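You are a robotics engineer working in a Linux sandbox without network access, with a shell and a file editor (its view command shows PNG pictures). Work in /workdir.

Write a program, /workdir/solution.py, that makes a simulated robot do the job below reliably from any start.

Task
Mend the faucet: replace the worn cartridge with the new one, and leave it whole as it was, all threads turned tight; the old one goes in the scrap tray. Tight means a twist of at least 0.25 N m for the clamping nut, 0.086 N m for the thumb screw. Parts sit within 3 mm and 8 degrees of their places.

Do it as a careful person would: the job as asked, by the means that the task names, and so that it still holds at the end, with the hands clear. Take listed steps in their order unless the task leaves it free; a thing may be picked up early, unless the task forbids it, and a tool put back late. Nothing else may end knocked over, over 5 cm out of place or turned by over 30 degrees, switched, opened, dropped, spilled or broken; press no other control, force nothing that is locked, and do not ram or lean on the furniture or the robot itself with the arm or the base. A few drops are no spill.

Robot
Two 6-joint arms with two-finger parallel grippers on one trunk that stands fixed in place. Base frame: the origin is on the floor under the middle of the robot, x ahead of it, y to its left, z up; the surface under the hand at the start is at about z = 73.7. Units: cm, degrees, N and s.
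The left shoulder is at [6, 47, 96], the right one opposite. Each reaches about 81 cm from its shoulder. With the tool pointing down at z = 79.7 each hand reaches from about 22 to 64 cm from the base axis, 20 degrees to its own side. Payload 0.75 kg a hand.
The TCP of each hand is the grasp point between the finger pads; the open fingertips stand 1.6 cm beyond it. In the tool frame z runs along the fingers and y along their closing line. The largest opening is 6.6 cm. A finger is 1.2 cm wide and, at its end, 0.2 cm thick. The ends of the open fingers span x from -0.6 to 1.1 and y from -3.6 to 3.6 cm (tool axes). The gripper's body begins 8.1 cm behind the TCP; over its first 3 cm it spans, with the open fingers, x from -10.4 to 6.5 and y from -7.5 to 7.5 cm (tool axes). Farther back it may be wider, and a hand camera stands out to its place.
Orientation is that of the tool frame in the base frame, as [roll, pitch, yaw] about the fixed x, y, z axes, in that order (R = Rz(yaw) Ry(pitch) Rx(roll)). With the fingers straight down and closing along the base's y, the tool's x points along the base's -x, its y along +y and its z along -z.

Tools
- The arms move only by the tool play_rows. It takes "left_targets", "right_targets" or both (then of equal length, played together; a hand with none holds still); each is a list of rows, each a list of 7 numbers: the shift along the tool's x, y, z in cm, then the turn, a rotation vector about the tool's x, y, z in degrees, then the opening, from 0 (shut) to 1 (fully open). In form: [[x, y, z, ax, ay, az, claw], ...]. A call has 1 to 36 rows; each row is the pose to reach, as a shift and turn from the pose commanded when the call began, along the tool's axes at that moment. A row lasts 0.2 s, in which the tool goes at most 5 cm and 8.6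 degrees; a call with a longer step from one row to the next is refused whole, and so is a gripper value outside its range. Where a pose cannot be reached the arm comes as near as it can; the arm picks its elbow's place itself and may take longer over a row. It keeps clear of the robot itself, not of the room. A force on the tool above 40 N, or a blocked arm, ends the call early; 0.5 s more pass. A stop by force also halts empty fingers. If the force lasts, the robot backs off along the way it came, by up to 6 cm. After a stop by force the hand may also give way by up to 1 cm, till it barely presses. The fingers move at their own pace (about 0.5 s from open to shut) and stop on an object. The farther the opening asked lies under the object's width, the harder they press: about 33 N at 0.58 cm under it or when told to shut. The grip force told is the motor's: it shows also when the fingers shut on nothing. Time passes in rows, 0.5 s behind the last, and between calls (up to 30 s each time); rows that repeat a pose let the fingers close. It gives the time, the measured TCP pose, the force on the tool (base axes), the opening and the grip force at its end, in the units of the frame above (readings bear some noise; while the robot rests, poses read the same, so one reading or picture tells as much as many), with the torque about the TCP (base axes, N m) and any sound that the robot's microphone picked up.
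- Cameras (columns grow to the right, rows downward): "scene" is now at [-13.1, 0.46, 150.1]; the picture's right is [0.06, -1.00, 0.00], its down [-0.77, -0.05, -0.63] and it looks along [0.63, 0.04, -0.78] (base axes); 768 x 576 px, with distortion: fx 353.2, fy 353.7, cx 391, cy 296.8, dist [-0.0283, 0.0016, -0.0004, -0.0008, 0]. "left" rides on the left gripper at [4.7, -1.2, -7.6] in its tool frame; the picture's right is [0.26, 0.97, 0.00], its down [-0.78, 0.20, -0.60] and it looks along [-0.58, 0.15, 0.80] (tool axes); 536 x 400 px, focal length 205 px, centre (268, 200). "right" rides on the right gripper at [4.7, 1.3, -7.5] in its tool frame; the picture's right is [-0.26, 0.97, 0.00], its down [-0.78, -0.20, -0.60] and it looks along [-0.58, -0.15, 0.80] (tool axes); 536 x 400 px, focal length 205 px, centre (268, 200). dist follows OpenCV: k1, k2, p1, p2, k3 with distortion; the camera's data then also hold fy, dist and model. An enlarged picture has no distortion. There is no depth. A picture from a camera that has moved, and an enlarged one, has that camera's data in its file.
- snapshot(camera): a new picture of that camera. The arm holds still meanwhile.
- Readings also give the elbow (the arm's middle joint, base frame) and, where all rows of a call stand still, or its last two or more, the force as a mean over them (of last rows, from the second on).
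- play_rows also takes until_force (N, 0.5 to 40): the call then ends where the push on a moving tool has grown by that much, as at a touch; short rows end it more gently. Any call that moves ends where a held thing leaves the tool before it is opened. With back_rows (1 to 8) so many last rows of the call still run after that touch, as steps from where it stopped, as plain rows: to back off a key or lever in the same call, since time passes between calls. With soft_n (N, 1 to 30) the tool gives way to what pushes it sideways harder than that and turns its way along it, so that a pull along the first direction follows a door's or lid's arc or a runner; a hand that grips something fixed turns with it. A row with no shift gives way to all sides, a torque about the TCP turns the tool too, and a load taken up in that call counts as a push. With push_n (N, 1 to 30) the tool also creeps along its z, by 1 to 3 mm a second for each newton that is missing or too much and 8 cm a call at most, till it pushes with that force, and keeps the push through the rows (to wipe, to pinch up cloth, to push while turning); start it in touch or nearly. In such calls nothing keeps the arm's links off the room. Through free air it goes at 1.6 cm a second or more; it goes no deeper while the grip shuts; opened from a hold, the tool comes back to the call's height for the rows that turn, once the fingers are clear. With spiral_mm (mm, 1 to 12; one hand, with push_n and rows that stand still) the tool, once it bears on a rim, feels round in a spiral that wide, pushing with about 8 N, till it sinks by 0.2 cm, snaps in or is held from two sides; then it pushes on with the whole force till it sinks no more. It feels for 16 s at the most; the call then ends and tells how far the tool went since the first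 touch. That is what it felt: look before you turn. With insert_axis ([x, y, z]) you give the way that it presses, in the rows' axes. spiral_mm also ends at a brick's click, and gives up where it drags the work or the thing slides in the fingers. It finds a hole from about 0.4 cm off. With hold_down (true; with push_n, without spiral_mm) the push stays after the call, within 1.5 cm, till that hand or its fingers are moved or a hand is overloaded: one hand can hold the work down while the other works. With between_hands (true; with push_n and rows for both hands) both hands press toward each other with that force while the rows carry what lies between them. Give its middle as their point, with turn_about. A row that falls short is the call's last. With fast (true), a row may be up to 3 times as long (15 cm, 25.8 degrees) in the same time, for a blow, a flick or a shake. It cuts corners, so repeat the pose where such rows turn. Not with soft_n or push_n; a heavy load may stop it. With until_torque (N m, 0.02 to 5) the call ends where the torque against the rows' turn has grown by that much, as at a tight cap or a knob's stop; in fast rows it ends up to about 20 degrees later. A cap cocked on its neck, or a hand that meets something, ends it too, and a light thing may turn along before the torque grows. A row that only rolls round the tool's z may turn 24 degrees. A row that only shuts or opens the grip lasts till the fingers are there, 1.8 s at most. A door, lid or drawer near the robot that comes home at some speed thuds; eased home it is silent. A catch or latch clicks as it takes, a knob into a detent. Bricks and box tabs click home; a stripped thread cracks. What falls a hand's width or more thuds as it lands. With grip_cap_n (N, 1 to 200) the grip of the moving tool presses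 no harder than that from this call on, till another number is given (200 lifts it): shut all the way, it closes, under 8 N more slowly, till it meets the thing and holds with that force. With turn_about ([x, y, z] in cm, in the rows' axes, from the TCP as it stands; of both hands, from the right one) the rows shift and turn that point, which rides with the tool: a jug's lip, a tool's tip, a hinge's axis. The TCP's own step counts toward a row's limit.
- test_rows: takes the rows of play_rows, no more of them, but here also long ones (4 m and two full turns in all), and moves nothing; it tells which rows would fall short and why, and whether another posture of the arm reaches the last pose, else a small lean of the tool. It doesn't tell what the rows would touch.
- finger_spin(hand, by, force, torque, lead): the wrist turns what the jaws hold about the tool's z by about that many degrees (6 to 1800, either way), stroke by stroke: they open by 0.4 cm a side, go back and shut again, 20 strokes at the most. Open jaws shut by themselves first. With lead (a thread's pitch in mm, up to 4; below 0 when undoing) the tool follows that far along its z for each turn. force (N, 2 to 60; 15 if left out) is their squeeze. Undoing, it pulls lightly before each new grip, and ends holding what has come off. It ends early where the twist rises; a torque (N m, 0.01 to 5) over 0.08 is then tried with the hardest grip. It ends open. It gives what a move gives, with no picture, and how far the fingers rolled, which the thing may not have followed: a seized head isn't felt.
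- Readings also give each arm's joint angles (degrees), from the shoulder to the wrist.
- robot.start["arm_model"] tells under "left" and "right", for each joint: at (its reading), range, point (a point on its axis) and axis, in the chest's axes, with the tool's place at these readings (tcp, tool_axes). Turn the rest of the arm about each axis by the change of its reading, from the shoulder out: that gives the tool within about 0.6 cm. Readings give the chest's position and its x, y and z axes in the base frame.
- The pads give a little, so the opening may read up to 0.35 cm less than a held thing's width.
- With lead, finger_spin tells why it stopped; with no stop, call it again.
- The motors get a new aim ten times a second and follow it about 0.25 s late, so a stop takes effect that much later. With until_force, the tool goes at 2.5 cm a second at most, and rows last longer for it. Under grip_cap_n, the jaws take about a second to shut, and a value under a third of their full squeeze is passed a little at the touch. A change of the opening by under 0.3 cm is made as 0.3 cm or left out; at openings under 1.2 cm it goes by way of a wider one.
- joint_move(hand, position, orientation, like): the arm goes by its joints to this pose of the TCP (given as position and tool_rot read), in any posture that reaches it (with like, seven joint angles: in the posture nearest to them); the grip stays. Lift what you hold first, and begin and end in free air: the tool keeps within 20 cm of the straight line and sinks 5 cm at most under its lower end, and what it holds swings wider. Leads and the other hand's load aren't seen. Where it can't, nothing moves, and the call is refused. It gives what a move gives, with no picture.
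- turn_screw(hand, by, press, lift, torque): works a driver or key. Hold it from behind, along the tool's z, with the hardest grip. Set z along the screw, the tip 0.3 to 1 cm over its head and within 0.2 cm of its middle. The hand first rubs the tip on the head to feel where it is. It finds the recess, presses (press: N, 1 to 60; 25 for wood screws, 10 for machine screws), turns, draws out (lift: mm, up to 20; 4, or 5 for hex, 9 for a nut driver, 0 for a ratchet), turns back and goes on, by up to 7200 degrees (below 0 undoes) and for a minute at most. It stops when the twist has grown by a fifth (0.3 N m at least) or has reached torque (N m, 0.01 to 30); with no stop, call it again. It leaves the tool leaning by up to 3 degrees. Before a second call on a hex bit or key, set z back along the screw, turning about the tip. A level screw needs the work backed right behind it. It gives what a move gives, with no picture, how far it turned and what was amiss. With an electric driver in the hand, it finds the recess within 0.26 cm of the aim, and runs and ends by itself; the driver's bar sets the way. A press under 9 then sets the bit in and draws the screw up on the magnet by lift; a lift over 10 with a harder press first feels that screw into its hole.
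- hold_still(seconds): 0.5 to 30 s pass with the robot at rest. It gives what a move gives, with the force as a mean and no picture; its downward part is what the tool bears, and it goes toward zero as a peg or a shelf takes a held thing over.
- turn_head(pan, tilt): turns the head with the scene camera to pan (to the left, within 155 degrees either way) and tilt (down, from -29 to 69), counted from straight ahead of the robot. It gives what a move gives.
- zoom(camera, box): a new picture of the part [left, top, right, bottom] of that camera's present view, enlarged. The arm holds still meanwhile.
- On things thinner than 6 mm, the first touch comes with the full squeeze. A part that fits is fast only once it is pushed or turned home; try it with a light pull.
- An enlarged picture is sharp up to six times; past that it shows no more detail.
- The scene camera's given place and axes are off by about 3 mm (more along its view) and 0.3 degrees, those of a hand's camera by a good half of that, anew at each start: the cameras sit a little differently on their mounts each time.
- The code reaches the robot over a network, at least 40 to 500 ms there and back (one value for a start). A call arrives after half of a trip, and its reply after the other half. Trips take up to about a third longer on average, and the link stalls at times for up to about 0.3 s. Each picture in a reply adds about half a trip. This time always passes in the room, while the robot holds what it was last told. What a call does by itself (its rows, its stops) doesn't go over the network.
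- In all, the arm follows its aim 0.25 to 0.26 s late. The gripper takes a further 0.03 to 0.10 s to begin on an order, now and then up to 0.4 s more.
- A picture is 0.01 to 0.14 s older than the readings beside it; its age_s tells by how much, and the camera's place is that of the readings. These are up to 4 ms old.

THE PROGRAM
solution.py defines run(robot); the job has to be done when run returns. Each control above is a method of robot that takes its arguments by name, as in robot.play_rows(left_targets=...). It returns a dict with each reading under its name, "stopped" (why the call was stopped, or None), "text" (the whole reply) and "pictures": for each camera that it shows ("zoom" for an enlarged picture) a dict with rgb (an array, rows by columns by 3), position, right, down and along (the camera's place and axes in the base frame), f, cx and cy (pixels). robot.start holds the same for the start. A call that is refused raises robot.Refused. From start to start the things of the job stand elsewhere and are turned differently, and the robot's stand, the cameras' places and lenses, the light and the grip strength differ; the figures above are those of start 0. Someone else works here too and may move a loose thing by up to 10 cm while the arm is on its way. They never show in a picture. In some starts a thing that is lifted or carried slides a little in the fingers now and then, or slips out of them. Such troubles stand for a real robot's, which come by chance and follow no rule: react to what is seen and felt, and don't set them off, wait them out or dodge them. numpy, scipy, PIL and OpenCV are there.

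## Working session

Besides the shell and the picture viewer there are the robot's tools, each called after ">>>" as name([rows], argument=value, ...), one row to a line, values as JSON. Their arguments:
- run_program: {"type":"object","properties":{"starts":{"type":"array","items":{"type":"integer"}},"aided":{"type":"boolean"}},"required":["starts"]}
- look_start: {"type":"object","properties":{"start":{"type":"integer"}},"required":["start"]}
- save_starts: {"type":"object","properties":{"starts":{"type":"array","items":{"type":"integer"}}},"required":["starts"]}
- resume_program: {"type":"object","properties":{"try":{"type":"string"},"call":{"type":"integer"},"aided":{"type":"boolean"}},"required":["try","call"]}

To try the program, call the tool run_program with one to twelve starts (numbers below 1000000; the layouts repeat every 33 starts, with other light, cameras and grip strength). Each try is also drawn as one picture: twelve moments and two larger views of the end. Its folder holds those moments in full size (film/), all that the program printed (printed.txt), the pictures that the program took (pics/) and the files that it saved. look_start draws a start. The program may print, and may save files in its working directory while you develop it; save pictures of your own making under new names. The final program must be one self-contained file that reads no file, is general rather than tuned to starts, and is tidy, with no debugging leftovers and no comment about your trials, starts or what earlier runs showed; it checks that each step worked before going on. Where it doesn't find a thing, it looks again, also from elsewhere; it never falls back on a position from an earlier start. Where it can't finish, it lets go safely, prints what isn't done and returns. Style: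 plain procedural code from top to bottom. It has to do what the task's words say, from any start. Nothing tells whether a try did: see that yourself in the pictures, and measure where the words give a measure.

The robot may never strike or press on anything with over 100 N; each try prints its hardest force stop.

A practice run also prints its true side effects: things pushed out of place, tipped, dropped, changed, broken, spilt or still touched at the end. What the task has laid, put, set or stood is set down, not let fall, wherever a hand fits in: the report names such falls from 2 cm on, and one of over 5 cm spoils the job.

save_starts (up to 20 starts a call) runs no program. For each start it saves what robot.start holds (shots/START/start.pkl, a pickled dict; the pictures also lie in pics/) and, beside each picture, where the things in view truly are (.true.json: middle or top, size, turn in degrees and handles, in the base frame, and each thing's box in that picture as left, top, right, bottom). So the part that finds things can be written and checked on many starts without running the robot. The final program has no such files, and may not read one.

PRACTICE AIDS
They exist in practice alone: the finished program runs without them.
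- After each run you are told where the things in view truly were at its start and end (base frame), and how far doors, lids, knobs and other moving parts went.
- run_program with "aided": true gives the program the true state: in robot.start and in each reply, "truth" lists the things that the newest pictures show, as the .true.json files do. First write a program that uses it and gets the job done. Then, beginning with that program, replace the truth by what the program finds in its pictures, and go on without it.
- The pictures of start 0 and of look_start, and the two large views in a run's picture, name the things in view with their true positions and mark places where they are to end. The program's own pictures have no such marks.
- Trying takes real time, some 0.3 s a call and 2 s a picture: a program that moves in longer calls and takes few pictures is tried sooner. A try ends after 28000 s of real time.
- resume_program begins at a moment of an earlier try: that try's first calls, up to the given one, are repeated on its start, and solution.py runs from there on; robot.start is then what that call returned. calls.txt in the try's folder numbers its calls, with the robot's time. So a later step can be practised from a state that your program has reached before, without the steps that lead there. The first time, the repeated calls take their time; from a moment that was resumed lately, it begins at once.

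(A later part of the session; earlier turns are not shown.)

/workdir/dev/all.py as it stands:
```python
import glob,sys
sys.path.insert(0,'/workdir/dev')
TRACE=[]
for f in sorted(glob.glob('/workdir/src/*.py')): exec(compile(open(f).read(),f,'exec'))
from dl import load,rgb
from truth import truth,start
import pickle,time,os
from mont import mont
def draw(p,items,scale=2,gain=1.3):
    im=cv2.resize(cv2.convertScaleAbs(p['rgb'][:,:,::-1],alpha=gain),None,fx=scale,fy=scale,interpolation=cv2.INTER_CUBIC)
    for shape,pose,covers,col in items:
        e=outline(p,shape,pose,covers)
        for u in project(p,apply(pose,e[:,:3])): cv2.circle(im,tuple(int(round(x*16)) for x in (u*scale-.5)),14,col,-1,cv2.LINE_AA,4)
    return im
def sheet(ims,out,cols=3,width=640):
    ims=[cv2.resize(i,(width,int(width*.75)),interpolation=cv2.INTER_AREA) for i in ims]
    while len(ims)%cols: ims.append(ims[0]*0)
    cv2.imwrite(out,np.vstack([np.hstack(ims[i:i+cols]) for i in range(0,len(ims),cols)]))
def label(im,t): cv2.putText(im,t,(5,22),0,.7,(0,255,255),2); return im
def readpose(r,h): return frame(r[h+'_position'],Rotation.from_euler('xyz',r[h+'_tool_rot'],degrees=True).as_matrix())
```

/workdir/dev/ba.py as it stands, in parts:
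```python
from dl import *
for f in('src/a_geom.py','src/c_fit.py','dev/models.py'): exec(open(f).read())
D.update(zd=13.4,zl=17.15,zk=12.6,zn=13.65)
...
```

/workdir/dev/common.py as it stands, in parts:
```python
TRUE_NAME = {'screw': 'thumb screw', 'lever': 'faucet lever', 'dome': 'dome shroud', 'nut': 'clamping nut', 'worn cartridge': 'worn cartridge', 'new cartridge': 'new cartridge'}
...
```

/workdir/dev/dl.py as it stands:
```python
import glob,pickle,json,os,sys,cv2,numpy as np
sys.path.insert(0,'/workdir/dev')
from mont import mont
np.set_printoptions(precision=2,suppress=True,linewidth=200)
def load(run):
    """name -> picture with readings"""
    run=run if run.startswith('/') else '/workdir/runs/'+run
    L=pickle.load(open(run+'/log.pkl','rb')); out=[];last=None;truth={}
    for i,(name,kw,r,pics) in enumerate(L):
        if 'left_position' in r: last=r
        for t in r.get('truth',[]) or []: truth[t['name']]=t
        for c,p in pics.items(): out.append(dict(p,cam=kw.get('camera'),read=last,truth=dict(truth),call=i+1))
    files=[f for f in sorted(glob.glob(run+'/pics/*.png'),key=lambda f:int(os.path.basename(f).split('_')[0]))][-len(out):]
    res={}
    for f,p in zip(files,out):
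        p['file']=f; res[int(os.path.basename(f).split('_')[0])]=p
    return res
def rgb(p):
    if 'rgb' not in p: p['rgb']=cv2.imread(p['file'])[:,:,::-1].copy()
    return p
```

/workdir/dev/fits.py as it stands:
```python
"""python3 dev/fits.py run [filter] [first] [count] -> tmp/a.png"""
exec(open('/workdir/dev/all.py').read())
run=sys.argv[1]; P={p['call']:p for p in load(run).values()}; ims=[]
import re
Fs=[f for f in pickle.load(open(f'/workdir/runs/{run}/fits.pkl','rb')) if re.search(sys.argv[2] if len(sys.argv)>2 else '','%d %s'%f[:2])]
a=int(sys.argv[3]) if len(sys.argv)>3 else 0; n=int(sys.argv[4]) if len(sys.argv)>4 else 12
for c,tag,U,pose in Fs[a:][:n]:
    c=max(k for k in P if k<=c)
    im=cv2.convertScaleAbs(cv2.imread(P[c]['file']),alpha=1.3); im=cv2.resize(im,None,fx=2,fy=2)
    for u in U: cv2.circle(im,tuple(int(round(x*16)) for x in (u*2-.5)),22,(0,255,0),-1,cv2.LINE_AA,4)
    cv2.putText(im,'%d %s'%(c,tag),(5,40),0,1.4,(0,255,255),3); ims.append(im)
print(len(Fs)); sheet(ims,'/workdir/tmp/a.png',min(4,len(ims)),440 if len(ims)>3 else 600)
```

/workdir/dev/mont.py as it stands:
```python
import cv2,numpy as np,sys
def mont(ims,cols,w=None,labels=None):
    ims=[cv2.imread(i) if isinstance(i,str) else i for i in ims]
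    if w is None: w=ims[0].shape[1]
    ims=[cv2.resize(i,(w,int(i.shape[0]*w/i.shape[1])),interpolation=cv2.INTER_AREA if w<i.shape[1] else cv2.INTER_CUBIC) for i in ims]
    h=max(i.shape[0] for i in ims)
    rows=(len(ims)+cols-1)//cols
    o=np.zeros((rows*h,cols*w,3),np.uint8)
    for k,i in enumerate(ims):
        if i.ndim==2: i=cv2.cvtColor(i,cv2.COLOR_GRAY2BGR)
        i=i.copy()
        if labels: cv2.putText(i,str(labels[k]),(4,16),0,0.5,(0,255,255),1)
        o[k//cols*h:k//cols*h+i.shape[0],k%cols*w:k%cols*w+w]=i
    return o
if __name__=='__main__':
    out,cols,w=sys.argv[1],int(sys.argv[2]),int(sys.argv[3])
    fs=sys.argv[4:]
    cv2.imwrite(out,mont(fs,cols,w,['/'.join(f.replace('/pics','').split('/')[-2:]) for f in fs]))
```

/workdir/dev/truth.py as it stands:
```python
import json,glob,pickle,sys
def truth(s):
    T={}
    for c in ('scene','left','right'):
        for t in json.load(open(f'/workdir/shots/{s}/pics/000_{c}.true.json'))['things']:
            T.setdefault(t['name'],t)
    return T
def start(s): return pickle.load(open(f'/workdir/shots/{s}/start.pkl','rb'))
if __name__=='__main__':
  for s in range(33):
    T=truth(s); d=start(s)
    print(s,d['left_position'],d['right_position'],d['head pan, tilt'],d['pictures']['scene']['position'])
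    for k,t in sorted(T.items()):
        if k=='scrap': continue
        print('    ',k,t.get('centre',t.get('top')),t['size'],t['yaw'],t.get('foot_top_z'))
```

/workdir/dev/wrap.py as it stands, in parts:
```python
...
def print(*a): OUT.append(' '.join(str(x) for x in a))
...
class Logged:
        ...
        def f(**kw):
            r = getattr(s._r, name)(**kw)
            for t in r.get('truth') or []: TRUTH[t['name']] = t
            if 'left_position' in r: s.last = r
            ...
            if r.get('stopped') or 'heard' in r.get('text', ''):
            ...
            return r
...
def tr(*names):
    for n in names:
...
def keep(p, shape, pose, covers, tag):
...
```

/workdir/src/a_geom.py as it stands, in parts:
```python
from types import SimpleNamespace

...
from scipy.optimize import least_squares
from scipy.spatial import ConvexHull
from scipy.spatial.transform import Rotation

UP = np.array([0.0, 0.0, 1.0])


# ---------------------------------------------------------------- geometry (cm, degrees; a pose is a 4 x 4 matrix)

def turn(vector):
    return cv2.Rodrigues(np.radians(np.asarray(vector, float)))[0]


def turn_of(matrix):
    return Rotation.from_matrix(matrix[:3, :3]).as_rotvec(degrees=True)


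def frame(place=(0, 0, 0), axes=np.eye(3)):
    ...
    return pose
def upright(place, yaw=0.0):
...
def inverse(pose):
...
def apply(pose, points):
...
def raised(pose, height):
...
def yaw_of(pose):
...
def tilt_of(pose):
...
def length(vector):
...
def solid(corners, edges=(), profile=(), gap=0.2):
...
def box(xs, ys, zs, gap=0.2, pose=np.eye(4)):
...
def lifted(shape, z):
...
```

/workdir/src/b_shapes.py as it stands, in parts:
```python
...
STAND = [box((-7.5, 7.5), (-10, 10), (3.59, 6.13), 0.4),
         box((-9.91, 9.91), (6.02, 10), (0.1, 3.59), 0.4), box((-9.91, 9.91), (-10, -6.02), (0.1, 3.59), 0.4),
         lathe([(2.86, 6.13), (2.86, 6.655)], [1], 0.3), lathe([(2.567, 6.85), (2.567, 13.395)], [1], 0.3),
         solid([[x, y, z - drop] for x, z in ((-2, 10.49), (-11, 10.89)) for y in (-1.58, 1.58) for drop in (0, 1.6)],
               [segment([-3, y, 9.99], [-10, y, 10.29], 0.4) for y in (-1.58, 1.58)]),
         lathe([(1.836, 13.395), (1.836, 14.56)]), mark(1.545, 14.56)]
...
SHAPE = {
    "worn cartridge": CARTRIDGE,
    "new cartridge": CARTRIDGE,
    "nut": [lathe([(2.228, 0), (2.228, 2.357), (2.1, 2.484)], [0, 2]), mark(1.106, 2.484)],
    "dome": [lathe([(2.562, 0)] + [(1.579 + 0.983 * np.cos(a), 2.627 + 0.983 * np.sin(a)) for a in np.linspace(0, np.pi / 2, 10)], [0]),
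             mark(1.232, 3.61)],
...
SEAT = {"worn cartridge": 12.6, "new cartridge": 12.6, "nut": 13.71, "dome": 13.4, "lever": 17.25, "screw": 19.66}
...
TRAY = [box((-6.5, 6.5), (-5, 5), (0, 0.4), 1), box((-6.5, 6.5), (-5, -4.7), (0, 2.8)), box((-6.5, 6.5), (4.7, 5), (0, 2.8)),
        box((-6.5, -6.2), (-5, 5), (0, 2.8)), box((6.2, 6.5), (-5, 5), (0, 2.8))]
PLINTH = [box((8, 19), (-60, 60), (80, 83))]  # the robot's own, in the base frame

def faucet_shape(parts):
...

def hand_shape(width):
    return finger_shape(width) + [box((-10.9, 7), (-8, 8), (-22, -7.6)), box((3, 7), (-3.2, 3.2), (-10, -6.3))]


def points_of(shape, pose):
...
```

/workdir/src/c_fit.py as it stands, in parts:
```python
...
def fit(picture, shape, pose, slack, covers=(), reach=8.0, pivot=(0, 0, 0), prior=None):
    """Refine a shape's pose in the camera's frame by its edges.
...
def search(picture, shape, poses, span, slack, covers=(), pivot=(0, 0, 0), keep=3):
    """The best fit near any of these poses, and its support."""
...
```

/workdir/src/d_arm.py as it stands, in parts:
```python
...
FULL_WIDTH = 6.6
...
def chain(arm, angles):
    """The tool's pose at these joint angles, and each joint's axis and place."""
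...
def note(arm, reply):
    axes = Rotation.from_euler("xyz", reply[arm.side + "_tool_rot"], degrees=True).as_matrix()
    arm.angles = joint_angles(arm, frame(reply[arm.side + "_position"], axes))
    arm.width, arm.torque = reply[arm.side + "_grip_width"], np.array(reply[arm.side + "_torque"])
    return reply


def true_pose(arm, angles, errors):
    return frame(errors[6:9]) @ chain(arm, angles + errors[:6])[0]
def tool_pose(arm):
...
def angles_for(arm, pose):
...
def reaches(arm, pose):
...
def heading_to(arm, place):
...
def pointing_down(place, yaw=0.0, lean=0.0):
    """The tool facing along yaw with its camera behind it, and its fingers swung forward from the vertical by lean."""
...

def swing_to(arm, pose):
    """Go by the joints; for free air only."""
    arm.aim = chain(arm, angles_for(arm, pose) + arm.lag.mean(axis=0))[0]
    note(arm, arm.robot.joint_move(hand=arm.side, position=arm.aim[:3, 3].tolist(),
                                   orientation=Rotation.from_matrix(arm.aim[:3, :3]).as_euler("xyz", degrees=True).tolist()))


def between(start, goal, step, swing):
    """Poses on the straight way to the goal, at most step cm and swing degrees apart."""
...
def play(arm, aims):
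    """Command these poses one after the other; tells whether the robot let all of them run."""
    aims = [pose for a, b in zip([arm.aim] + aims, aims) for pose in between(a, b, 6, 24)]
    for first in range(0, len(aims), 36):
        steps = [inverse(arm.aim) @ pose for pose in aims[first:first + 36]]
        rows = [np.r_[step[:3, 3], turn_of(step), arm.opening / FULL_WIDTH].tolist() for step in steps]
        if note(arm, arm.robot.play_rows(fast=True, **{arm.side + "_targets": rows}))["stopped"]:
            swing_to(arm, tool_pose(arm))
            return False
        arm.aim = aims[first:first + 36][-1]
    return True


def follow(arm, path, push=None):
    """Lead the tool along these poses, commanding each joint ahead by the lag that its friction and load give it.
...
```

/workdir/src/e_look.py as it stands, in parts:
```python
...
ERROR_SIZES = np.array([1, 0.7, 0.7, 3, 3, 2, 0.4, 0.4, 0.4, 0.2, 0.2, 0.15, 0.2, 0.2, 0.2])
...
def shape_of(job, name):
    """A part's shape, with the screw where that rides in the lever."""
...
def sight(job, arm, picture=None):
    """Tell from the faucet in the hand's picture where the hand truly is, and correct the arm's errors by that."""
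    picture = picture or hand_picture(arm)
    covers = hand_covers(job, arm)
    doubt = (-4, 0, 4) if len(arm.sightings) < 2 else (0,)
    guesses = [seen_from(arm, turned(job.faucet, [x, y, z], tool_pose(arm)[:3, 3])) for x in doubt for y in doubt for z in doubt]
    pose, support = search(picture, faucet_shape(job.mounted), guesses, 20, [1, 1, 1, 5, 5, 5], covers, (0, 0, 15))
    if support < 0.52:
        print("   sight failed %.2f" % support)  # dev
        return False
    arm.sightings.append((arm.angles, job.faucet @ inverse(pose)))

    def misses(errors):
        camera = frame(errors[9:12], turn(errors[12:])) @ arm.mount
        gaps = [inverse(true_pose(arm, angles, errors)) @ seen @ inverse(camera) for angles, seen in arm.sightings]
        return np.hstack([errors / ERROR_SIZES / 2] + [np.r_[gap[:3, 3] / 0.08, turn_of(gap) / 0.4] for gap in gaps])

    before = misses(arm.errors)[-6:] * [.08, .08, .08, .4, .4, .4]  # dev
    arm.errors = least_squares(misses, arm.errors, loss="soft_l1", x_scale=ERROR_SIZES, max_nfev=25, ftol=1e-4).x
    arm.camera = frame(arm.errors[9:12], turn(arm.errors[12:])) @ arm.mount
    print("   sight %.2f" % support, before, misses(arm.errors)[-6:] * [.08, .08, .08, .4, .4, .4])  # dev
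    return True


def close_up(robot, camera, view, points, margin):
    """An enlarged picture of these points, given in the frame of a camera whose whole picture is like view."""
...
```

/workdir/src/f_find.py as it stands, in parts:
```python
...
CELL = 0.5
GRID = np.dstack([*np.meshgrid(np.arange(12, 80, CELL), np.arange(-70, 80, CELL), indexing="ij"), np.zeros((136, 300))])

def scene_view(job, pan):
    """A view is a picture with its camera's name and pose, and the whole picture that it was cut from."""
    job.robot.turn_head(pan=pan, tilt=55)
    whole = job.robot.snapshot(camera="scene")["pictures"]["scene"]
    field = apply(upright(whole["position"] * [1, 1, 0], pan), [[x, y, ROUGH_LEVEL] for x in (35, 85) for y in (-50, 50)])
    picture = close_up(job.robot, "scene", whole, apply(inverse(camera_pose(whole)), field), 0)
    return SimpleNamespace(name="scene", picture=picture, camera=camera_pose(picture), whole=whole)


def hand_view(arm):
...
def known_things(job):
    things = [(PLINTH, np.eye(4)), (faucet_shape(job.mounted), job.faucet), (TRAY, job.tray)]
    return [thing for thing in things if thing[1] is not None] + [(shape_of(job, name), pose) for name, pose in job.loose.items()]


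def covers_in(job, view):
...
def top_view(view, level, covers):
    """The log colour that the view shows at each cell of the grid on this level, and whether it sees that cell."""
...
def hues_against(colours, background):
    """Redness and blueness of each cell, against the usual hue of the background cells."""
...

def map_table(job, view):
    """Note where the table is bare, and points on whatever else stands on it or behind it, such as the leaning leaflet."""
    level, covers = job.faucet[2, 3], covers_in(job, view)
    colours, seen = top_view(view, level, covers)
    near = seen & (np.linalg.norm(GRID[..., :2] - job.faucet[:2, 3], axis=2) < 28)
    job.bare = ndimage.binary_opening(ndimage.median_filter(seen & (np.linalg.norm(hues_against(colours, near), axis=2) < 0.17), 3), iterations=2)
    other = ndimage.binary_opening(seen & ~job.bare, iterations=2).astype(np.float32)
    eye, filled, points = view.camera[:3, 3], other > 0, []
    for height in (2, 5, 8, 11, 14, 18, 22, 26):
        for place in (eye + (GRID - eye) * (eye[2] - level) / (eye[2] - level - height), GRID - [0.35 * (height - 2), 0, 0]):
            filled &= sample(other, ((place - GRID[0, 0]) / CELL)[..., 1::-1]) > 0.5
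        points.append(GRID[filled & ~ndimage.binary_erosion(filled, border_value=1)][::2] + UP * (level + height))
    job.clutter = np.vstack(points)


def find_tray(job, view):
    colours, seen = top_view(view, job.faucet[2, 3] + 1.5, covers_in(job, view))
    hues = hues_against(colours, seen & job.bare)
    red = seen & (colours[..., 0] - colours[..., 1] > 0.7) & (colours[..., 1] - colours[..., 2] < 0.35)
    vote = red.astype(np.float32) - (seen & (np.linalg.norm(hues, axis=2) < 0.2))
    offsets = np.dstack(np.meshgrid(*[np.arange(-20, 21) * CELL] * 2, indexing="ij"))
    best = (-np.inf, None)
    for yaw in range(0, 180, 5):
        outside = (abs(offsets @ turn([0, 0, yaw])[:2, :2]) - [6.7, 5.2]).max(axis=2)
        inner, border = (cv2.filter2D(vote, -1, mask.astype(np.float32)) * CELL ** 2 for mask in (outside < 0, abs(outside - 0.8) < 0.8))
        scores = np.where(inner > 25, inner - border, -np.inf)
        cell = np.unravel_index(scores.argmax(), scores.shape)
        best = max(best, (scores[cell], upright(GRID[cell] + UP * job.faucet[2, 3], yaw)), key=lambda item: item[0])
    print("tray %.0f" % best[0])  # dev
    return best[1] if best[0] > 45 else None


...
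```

View /workdir/tmp/a.png

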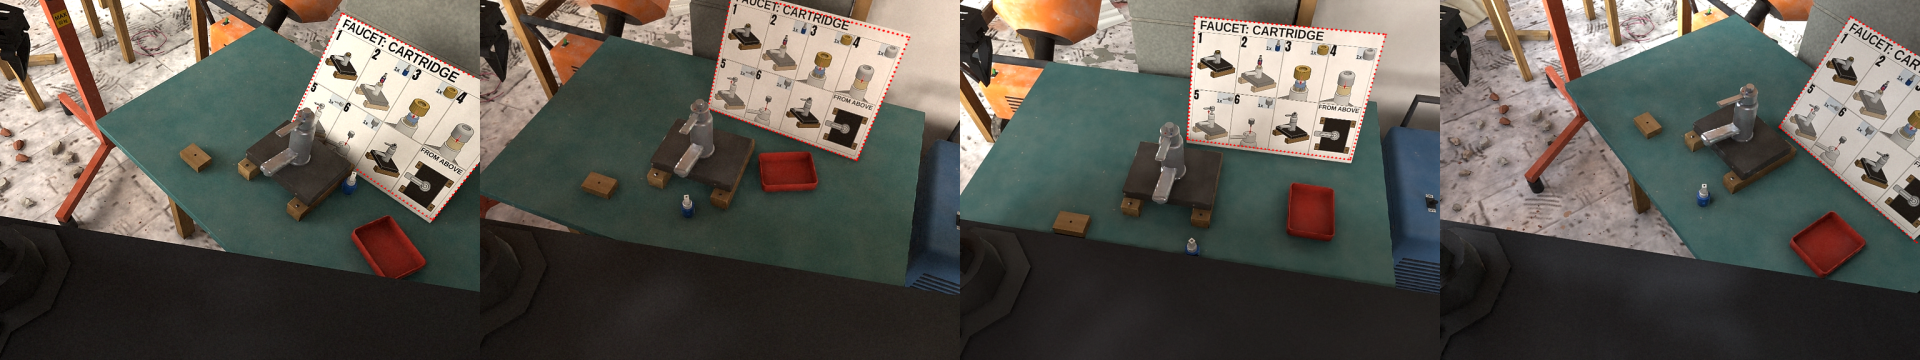

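```bash
cd /workdir && python3 - <<'E'
import re
def sub(path, old, new, count=1):
    s=open(path).read()
    assert old in s, (path, old)
    open(path,'w').write(s.replace(old,new,count))
sub('src/a_geom.py','from scipy.spatial import ConvexHull','from scipy.spatial import ConvexHull, KDTree')
sub('src/a_geom.py','''UP = np.array([0.0, 0.0, 1.0])

''','''UP = np.array([0.0, 0.0, 1.0])


class Mishap(Exception):
    """A step went wrong in a way that another try may mend."""


class Stuck(Exception):
    """The job can't go on."""

''')
sub('src/b_shapes.py','''PLINTH = [box((8, 19), (-60, 60), (80, 83))]''','''LEAFLET = [solid([[z * 0.51 + x, y, z] for x in (0, 0.1) for y in np.linspace(-21, 21, 22) for z in np.linspace(0, 26.5, 16)],
                 [box((0, 0.1), (-21, 21), (0, 29.7), 1, frame(axes=turn([0, 27, 0])))["edges"]])]
PLINTH = [box((8, 19), (-60, 60), (80, 83), 0.5)]''')
sub('src/d_arm.py','''def swing_to(arm, pose):
    """Go by the joints; for free air only."""
    arm.aim = chain(arm, angles_for(arm, pose) + arm.lag.mean(axis=0))[0]
    note(arm, arm.robot.joint_move(hand=arm.side, position=arm.aim[:3, 3].tolist(),
''','''def swing_to(arm, pose):
    """Go by the joints, after which the commanded pose is known."""
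    arm.aim = chain(arm, angles_for(arm, pose) + arm.lag.mean(axis=0))[0]
    note(arm, arm.robot.joint_move(hand=arm.side, position=arm.aim[:3, 3].tolist(), like=arm.posture,
''')
sub('src/d_arm.py','''    return reply


def true_pose''','''    arm.posture = list(reply[arm.side + "_joint angles"])
    return reply


def true_pose''')
sub('src/d_arm.py','''        if note(arm, arm.robot.play_rows(fast=True, **{arm.side + "_targets": rows}))["stopped"]:
            swing_to(arm, tool_pose(arm))
            return False
        arm.aim = aims[first:first + 36][-1]
    return True
''','''        stopped = note(arm, arm.robot.play_rows(fast=True, **{arm.side + "_targets": rows}))["stopped"]
        arm.aim = aims[first:first + 36][-1]
        if stopped:
            swing_to(arm, tool_pose(arm))
        if arm.held and arm.width < WIDTH[arm.held] * 0.6:
            raise Mishap(f"the {arm.held} slipped out of the fingers")
        if stopped:
            return False
    return True
''')
sub('src/e_look.py','''    arm.sightings.append((arm.angles, job.faucet @ inverse(pose)))

    def misses(errors):
        camera = frame(errors[9:12], turn(errors[12:])) @ arm.mount
        gaps = [inverse(true_pose(arm, angles, errors)) @ seen @ inverse(camera) for angles, seen in arm.sightings]
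        return np.hstack([errors / ERROR_SIZES / 2] + [np.r_[gap[:3, 3] / 0.08, turn_of(gap) / 0.4] for gap in gaps])
''','''    arm.sightings.append((arm.angles, pose @ frame(UP * 17)))

    def misses(errors):
        camera, result = frame(errors[9:12], turn(errors[12:])) @ arm.mount, [errors / ERROR_SIZES / 2]
        for angles, seen in arm.sightings:
            gap = inverse(raised(job.faucet, 17)) @ true_pose(arm, angles, errors) @ camera @ seen
            result.append(np.r_[gap[:3, 3] / 0.08, turn_of(gap) / 0.4] * 15 / length(seen[:3, 3]))
        return np.hstack(result)
''')
s=open('src/f_find.py').read()
a=s.index('def map_table'); b=s.index('def find_tray')
s=s[:a]+'''def on_level(view, pose, point, level):
    """A pose moved along the line of sight till this point of it lies on the level."""
    ray = point - view.camera[:3, 3]
    return frame(ray * (level - point[2]) / ray[2]) @ pose


def find_leaflet(job, view):
    faucet = inverse(view.camera) @ job.faucet
    poses = [faucet @ upright([x, y, 0], yaw) for x in (12, 20, 28) for y in range(-30, 31, 10) for yaw in range(-24, 25, 2)]
    pose, support = search(view.picture, LEAFLET, poses, 40, [5, 5, 5, 1, 1, 3], covers_in(job, view))
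    pose = view.camera @ pose
    print("leaflet %.2f" % support)  # dev
    return on_level(view, upright(pose[:3, 3], yaw_of(pose)), pose[:3, 3], job.faucet[2, 3]) if support > 0.5 else None


def map_table(job, view):
    """Where the view shows bare table, and points round whatever else lies on it."""
    colours, seen = top_view(view, job.faucet[2, 3], covers_in(job, view))
    usual = job.bare if job.bare is not None else np.linalg.norm(GRID[..., :2] - job.faucet[:2, 3], axis=2) < 28
    alike = np.linalg.norm(hues_against(colours, seen & usual), axis=2) < 0.17
    bare = ndimage.binary_opening(ndimage.median_filter(seen & alike, 3), iterations=2)
    other = ndimage.binary_opening(seen & ~bare, iterations=3)
    return bare, GRID[other & ndimage.binary_dilation(bare)] + UP * (job.faucet[2, 3] + 2.3)


'''+s[b:]
s=s.replace("(TRAY, job.tray)]\n","(TRAY, job.tray), (LEAFLET, job.leaflet)]\n")
s+='''

def seat_error(job, name):
    """By how much the head sees a part stand over its seat on the faucet and turned from it; None where it isn't seen there."""
    view, below = scene_view(job, pan_to(job.faucet[:3, 3])), faucet_shape([part for part in job.mounted if SEAT[part] < SEAT[name]])
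    above = [piece for part in job.mounted if SEAT[part] > SEAT[name] for piece in lifted(SHAPE[part], SEAT[part])]
    faucet = inverse(view.camera) @ job.faucet
    picture = close_up(job.robot, "scene", view.whole, apply(faucet, [UP * 5, UP * 23]), 10)
    faucet = search(picture, STAND, [faucet], 24, [1, 1, 1, 0.3, 0.3, 0.5], [(lifted(SHAPE[name], SEAT[name]), faucet), (below + above, faucet)], (0, 0, 10))[0]
    covers = [(faucet_shape([part for part in job.mounted if part != name]), faucet)]
    fits = [fit(picture, SHAPE[name], faucet @ upright(UP * (SEAT[name] + height), yaw), [0.05, 0.05, 0.3, 1.5, 1.5, 4], covers, 4)
            for height in np.arange(0, 3.1, 0.2) for yaw in ((-10, -5, 0, 5, 10) if name == "lever" else (0,))]
    pose, support = max(fits, key=lambda item: item[1])
    keep(picture, SHAPE[name], pose, covers, "seat %.2f" % support)  # dev
    pose = inverse(faucet) @ pose
    print("   seat", name, "%.2f" % support, pose[:3, 3] - UP * SEAT[name], turn_of(pose), np.array([f[1] for f in fits][:16])); tr(TRUE_NAME[name])  # dev
    return (pose[2, 3] - SEAT[name], yaw_of(pose)) if support > 0.3 else None
'''
s=s.replace('''def scene_view(job, pan):''','''def pan_to(place):
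    return float(np.degrees(np.arctan2(place[1], place[0] + 15)))


def scene_view(job, pan):''')
open('src/f_find.py','w').write(s)
E
cat > src/g_plan.py <<'E'


# ---------------------------------------------------------------- choosing grips and ways

ROUND = ("nut", "dome", "screw")
TIP = {"worn cartridge": 4.6, "new cartridge": 4.6, "nut": 0.55, "dome": 0.7, "lever": 0.45, "screw": 0.25}  # fingertips over the foot
WIDTH = {"worn cartridge": 0.98, "new cartridge": 0.98, "nut": 4.42, "dome": 5.05, "lever": 3.8, "screw": 1.74}
LEANS = (0, 10, 18, 25, 32, 38, 44, 50, 58, 66)


def open_width(name):
    return min(WIDTH[name] + 2.2, FULL_WIDTH)


def grip_on(name, yaw, lean):
    """The tool's pose in the part's frame, with the middle of the pads on the part's axis."""
    height = TIP[name] + 0.6 * np.cos(np.radians(lean)) + 0.65 * abs(np.sin(np.radians(lean)))
    return pointing_down(UP * height, yaw, lean) @ frame([0, 0, -1])


def seat_of(job, name):
    return raised(job.faucet, SEAT[name])


def faucet_top(job):
    return points_of(faucet_shape(job.mounted), job.faucet)[:, 2].max()


def obstacles(job):
    return np.vstack([job.clutter] + [points_of(shape, pose) for shape, pose in known_things(job)])


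def clearance(shape, pose, points):
    local = apply(inverse(pose), points).T
    return min((piece["planes"][:, :3] @ local + piece["planes"][:, 3:]).max(axis=0).min() for piece in shape if piece["planes"] is not None)


def strain(job, arm, hand, tool, points, rise):
    """How awkward it is to work at this pose and to rise from it; infinite where that can't be done."""
    if not (reaches(arm, tool) and reaches(arm, raised(tool, rise))):
        return np.inf
    room = min(clearance(hand, raised(tool, height), points) for height in (0, rise / 2, rise))
    if room < 0.1 or apply(tool, np.vstack([piece["corners"] for piece in hand[2:]]))[:, 2].min() < job.faucet[2, 3] + 0.5:
        return np.inf
    angles, spread = angles_for(arm, tool), length((tool[:3, 3] - arm.shoulder)[:2])
    return (angles[5] / 110) ** 4 + (angles[3] / 45) ** 2 + (180 - tilt_of(tool)) / 20 + 1 / (room + 0.3) + 20 / angles[2] + (32 / spread) ** 6


def rise_from(job, name, pose):
    """How far the hand rises straight up from a part's place: clear of what lies under it where it sits on the faucet."""
    if length((pose - job.faucet)[:2, 3]) > 1:
        return 6.0
    return {"nut": 6.7, "dome": 7.0}.get(name, 3.2)


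def easiest(job, arm, name, grip, poses, points):
    """Of these poses of a part, the one that is the easiest with this grip, as (strain, pose)."""
    hand = hand_shape(open_width(name))
    choices = [(strain(job, arm, hand, pose @ grip, points, rise_from(job, name, pose)), pose) for pose in poses]
    return min([(np.inf, None)] + choices, key=lambda item: item[0])


def plan_grip(job, arms, name, source, targets=None):
    """The arm and grip that take a part the most easily from source, and on to one of the targets if any are given."""
    yaws = range(0, 360, 90) if "cartridge" in name else range(0, 360, 20)
    if name == "lever":
        yaws = [side + a for side in (0, 180) for a in range(-45, 46, 15)]
    points, best = obstacles(job), (np.inf, None)
    for lean in LEANS:
        for arm in arms if lean / (10 if targets else 20) < best[0] else ():
            for grip in [grip_on(name, yaw, lean) for yaw in yaws]:
                total = easiest(job, arm, name, grip, [source], points)[0]
                if targets and total < best[0]:
                    total += easiest(job, arm, name, grip, targets, points)[0]
                best = min(best, (total, (arm, grip)), key=lambda item: item[0])
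    return best[1]


def plan_strokes(job, arm, name):
    """The least lean that leaves the hand room to turn a threaded part, and the yaws between which it can go."""
    seat, hand, points = seat_of(job, name), hand_shape(open_width(name)), obstacles(job)
    middle = heading_to(arm, seat[:3, 3]) - yaw_of(seat)
    choices = []
    for lean in LEANS:
        if strain(job, arm, hand, seat @ grip_on(name, middle, lean), points, rise_from(job, name, seat)) < np.inf:
            ends = [middle, middle]
            for end, way in enumerate((-5, 5)):
                while abs(ends[end] - middle) < 88 and strain(job, arm, hand, seat @ grip_on(name, ends[end] + way, lean), points, 1.5) < np.inf:
                    ends[end] += way
            choices.append((lean, *ends))
    if not any(high - low >= 20 for _, low, high in choices):
        raise Stuck(f"the hand has no room to turn the {name}")
    return max(choices, key=lambda item: min(item[2] - item[1], 100) - item[0])


def goals_of(job, name):
    """The poses in which a part may end: on its seat, or where the scrap tray has the most room."""
    place = seat_of(job, name)
    if name == "worn cartridge":
        spots = apply(job.tray, [[x, y, 0.4] for x in (0, -2.5, 2.5) for y in (0, -1, 1)])
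        place = frame(spots[np.minimum(KDTree(obstacles(job)[len(job.clutter):, :2]).query(spots[:, :2])[0], 4.5).argmax()])
    return [place @ upright(0, yaw) for yaw in (range(0, 360, 20) if name in (*ROUND, "worn cartridge") else (0,))]


def free_spots(job, arm, toward):
    """Poses on bare table, well apart from other things, in which the arm can set down what it holds; the best first."""
    points, level = obstacles(job), job.faucet[2, 3]
    gaps = np.minimum(ndimage.distance_transform_edt(job.bare) * CELL + 1, KDTree(points[:, :2]).query(GRID[..., :2])[0])
    places, rooms = GRID[::4, ::4].reshape(-1, 3) + UP * level, gaps[::4, ::4].ravel()
    costs = np.linalg.norm((places - toward)[:, :2], axis=1) / 10 + 50 / np.clip(rooms, 1, 9)
    spots, outline_points = [], points_of(SHAPE[arm.held], np.eye(4))
    for index in [index for index in costs.argsort() if rooms[index] > 4.5]:
        facing = heading_to(arm, places[index]) - yaw_of(inverse(arm.hold)) + 180
        poses = [upright(places[index], facing + yaw) for yaw in range(-90, 91, 30)]
        poses = [pose for pose in poses if at_places(gaps, apply(pose, outline_points)).min() > 2]
        effort, pose = easiest(job, arm, arm.held, inverse(arm.hold), poses, points)
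        if pose is not None:
            spots.append((effort + costs[index], pose))
        if len(spots) == 40:
            break
    return [pose for _, pose in sorted(spots, key=lambda item: item[0])]


def way_across(arm, start, goal, level):
    """The tool's way up to this level, across by the joints, and down to the goal."""
    ends = []
    for pose in (start, goal):
        pose = raised(pose, max(level - pose[2, 3], 0))
        inward = np.r_[arm.shoulder[:2] - pose[:2, 3], 0]
        while angles_for(arm, pose)[2] < 12:
            pose = frame(0.3 * inward / length(inward)) @ pose
        ends.append(pose)
    first, last = (angles_for(arm, pose) for pose in ends)
    count = int(max(length((ends[1] - ends[0])[:3, 3]) / 3, abs(last - first).max() / 12)) + 2
    across = [true_pose(arm, first + (last - first) * share, arm.errors) for share in (1 - np.cos(np.linspace(0, np.pi, count + 1))) / 2]
    return between(start, ends[0], 3, 10), [raised(pose, max(level - pose[2, 3], 0)) for pose in across], between(ends[1], goal, 3, 10)


def travel(job, arm, goal):
    """Go to the goal, crossing at the lowest level on which the hand and its load pass well clear of everything."""
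    start, points = tool_pose(arm), obstacles(job)
    bodies = [(hand_shape(arm.width), np.eye(4))] + ([(shape_of(job, arm.held), arm.hold)] if arm.held else [])
    hang = max(pose[2, 3] - points_of(shape, pose @ at)[:, 2].min() for shape, at in bodies for pose in (start, goal))
    for level in job.faucet[2, 3] + hang + np.arange(7.5, 29):
        up, across, down = way_across(arm, start, goal, level)
        if all(clearance(shape, pose @ at, points) > 1.5 for pose in across for shape, at in bodies):
            break
    if not follow(arm, up + across[1:] + down):
        raise Mishap("the arm met something on its way")


def rest_pose(arm):
    return pointing_down(arm.shoulder + [24, 0, 14])


def park(job, arm):
    if length((tool_pose(arm) - rest_pose(arm))[:3, 3]) > 5:
        travel(job, arm, rest_pose(arm))


def calibrate(job, arm):
    """Look at the faucet from as near as is safe, with the wrist rolled in three ways."""
    centre, hand, points = apply(job.faucet, UP * 16), hand_shape(FULL_WIDTH), obstacles(job)
    for roll in (0, -60, 60, -30, 30, 0):
        nearest = 9 if arm.sightings else 13
        poses = [pointing_down(centre, heading_to(arm, centre), lean) @ frame([0, 0, -distance], turn([0, 0, roll]))
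                 for distance in range(nearest, 40, 3) for lean in LEANS]
        poses = [pose for pose in poses if reaches(arm, raised(pose, 1)) and clearance(hand, pose, points) > nearest / 4]
        if poses and len(arm.sightings) < 3:
            travel(job, arm, poses[0])
            sight(job, arm)
    if arm is job.worker and len(arm.sightings) < 2:
        raise Stuck("the hand's camera doesn't make out the faucet")


def take_turn(job, arm):
    """Make way for this arm, and get to know it if it hasn't worked yet."""
    for other in job.arms.values():
        if other is not arm:
            park(job, other)
    if not arm.sightings:
        calibrate(job, arm)


def look_around(job, place):
    """Views of the table: by the head with the arms out of the way, then by the hands, from near this place outward."""
    for arm in job.arms.values():
        park(job, arm)
    for aside in (0, -30, 30):
        yield scene_view(job, pan_to(place) + aside)
    if job.faucet is None:
        return
    spots = sorted([[x, y] for x in (24, 40, 56) for y in range(-40, 61, 20)], key=lambda spot: length(spot - place[:2]))
    for spot in [place[:2]] + spots:
        hand, points = hand_shape(FULL_WIDTH), obstacles(job)
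        choices = [(arm, upright([*spot, job.faucet[2, 3] + height], heading_to(arm, spot)) @ pointing_down([-back, 0, 0], 0, lean))
                   for back in (3, 10) for arm in (job.worker, job.helper) for lean in (0, 15, 30) for height in (19, 26)]
        for arm, pose in [(arm, pose) for arm, pose in choices if not arm.held and reaches(arm, pose) and clearance(hand, pose, points) > 2.5][:1]:
            take_turn(job, arm)
            travel(job, arm, pose)
            yield hand_view(arm)
E
python3 - <<'E'
def sub(path, old, new, count=1):
    s=open(path).read()
    assert old in s, (path, old)
    open(path,'w').write(s.replace(old,new,count))
sub('/workdir/src/b_shapes.py','def hand_shape(width):','@lru_cache\ndef hand_shape(width):')
sub('/workdir/src/a_geom.py','from types import','from functools import lru_cache\nfrom types import')
E
python3 dev/fits.py 022_start13 "loose|hold" 8 8
```

```text
Traceback (most recent call last):
  File "/workdir/dev/fits.py", line 5, in <module>
    Fs=[f for f in pickle.load(open(f'/workdir/runs/{run}/fits.pkl','rb')) if re.search(sys.argv[2] if len(sys.argv)>2 else '','%d %s'%f[:2])]
                               ~~~~^^^^^^^^^^^^^^^^^^^^^^^^^^^^^^^^^^^^^^
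FileNotFoundError: [Errno 2] No such file or directory: '/workdir/runs/022_start13/fits.pkl'
```

View /workdir/tmp/a.png

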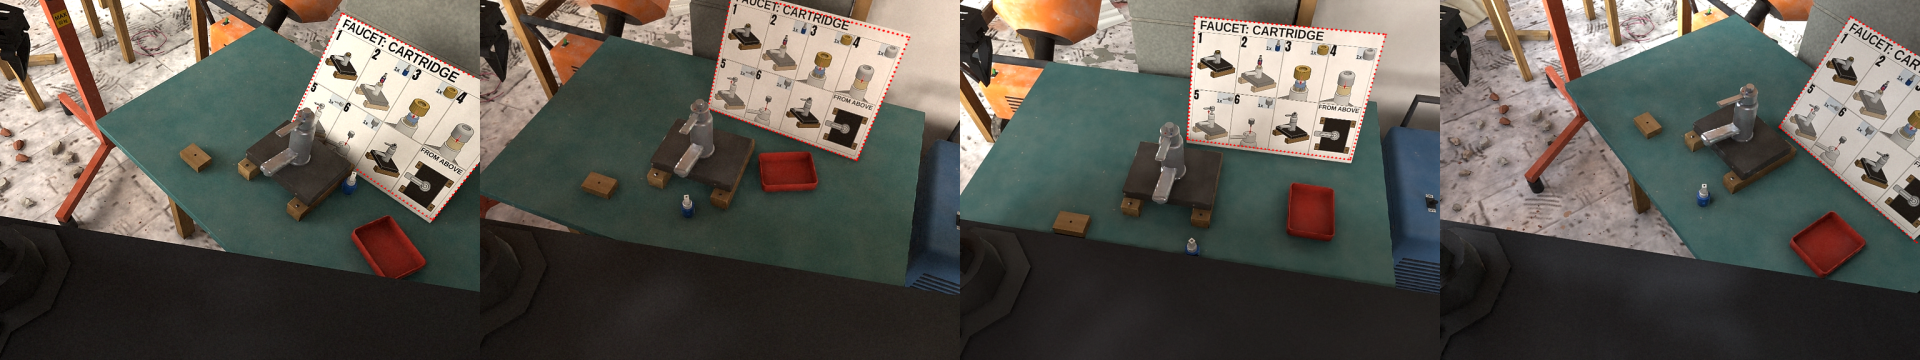

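```bash
cd /workdir && cat > tmp/t.py <<'E'
exec(open('/workdir/dev/all.py').read())
ims=[]
for run in ('023_start13','024_start3','024_start4','024_start16','024_start28','024_start58'):
    P={p['call']:p for p in load(run).values()}
    Fs=pickle.load(open(f'/workdir/runs/{run}/fits.pkl','rb'))
    Fs=Fs[:1] if '023' in run else Fs[-1:]
    for c,tag,U,pose in Fs:
        c=max(k for k in P if k<=c); ims.append(label(cv2.convertScaleAbs(cv2.imread(P[c]['file']),alpha=1.4),run+' '+tag))
for run,a,b in (('022_start13',170,187),('022_start7',158,169)):
    P=load(run)
    for p in P.values():
        if a<p['call']<=b: ims.append(label(cv2.convertScaleAbs(cv2.imread(p['file']),alpha=1.4),run))
sheet(ims[:12],'tmp/a.png',4,440)
E
python3 tmp/t.py
```

```text
(no output)
```

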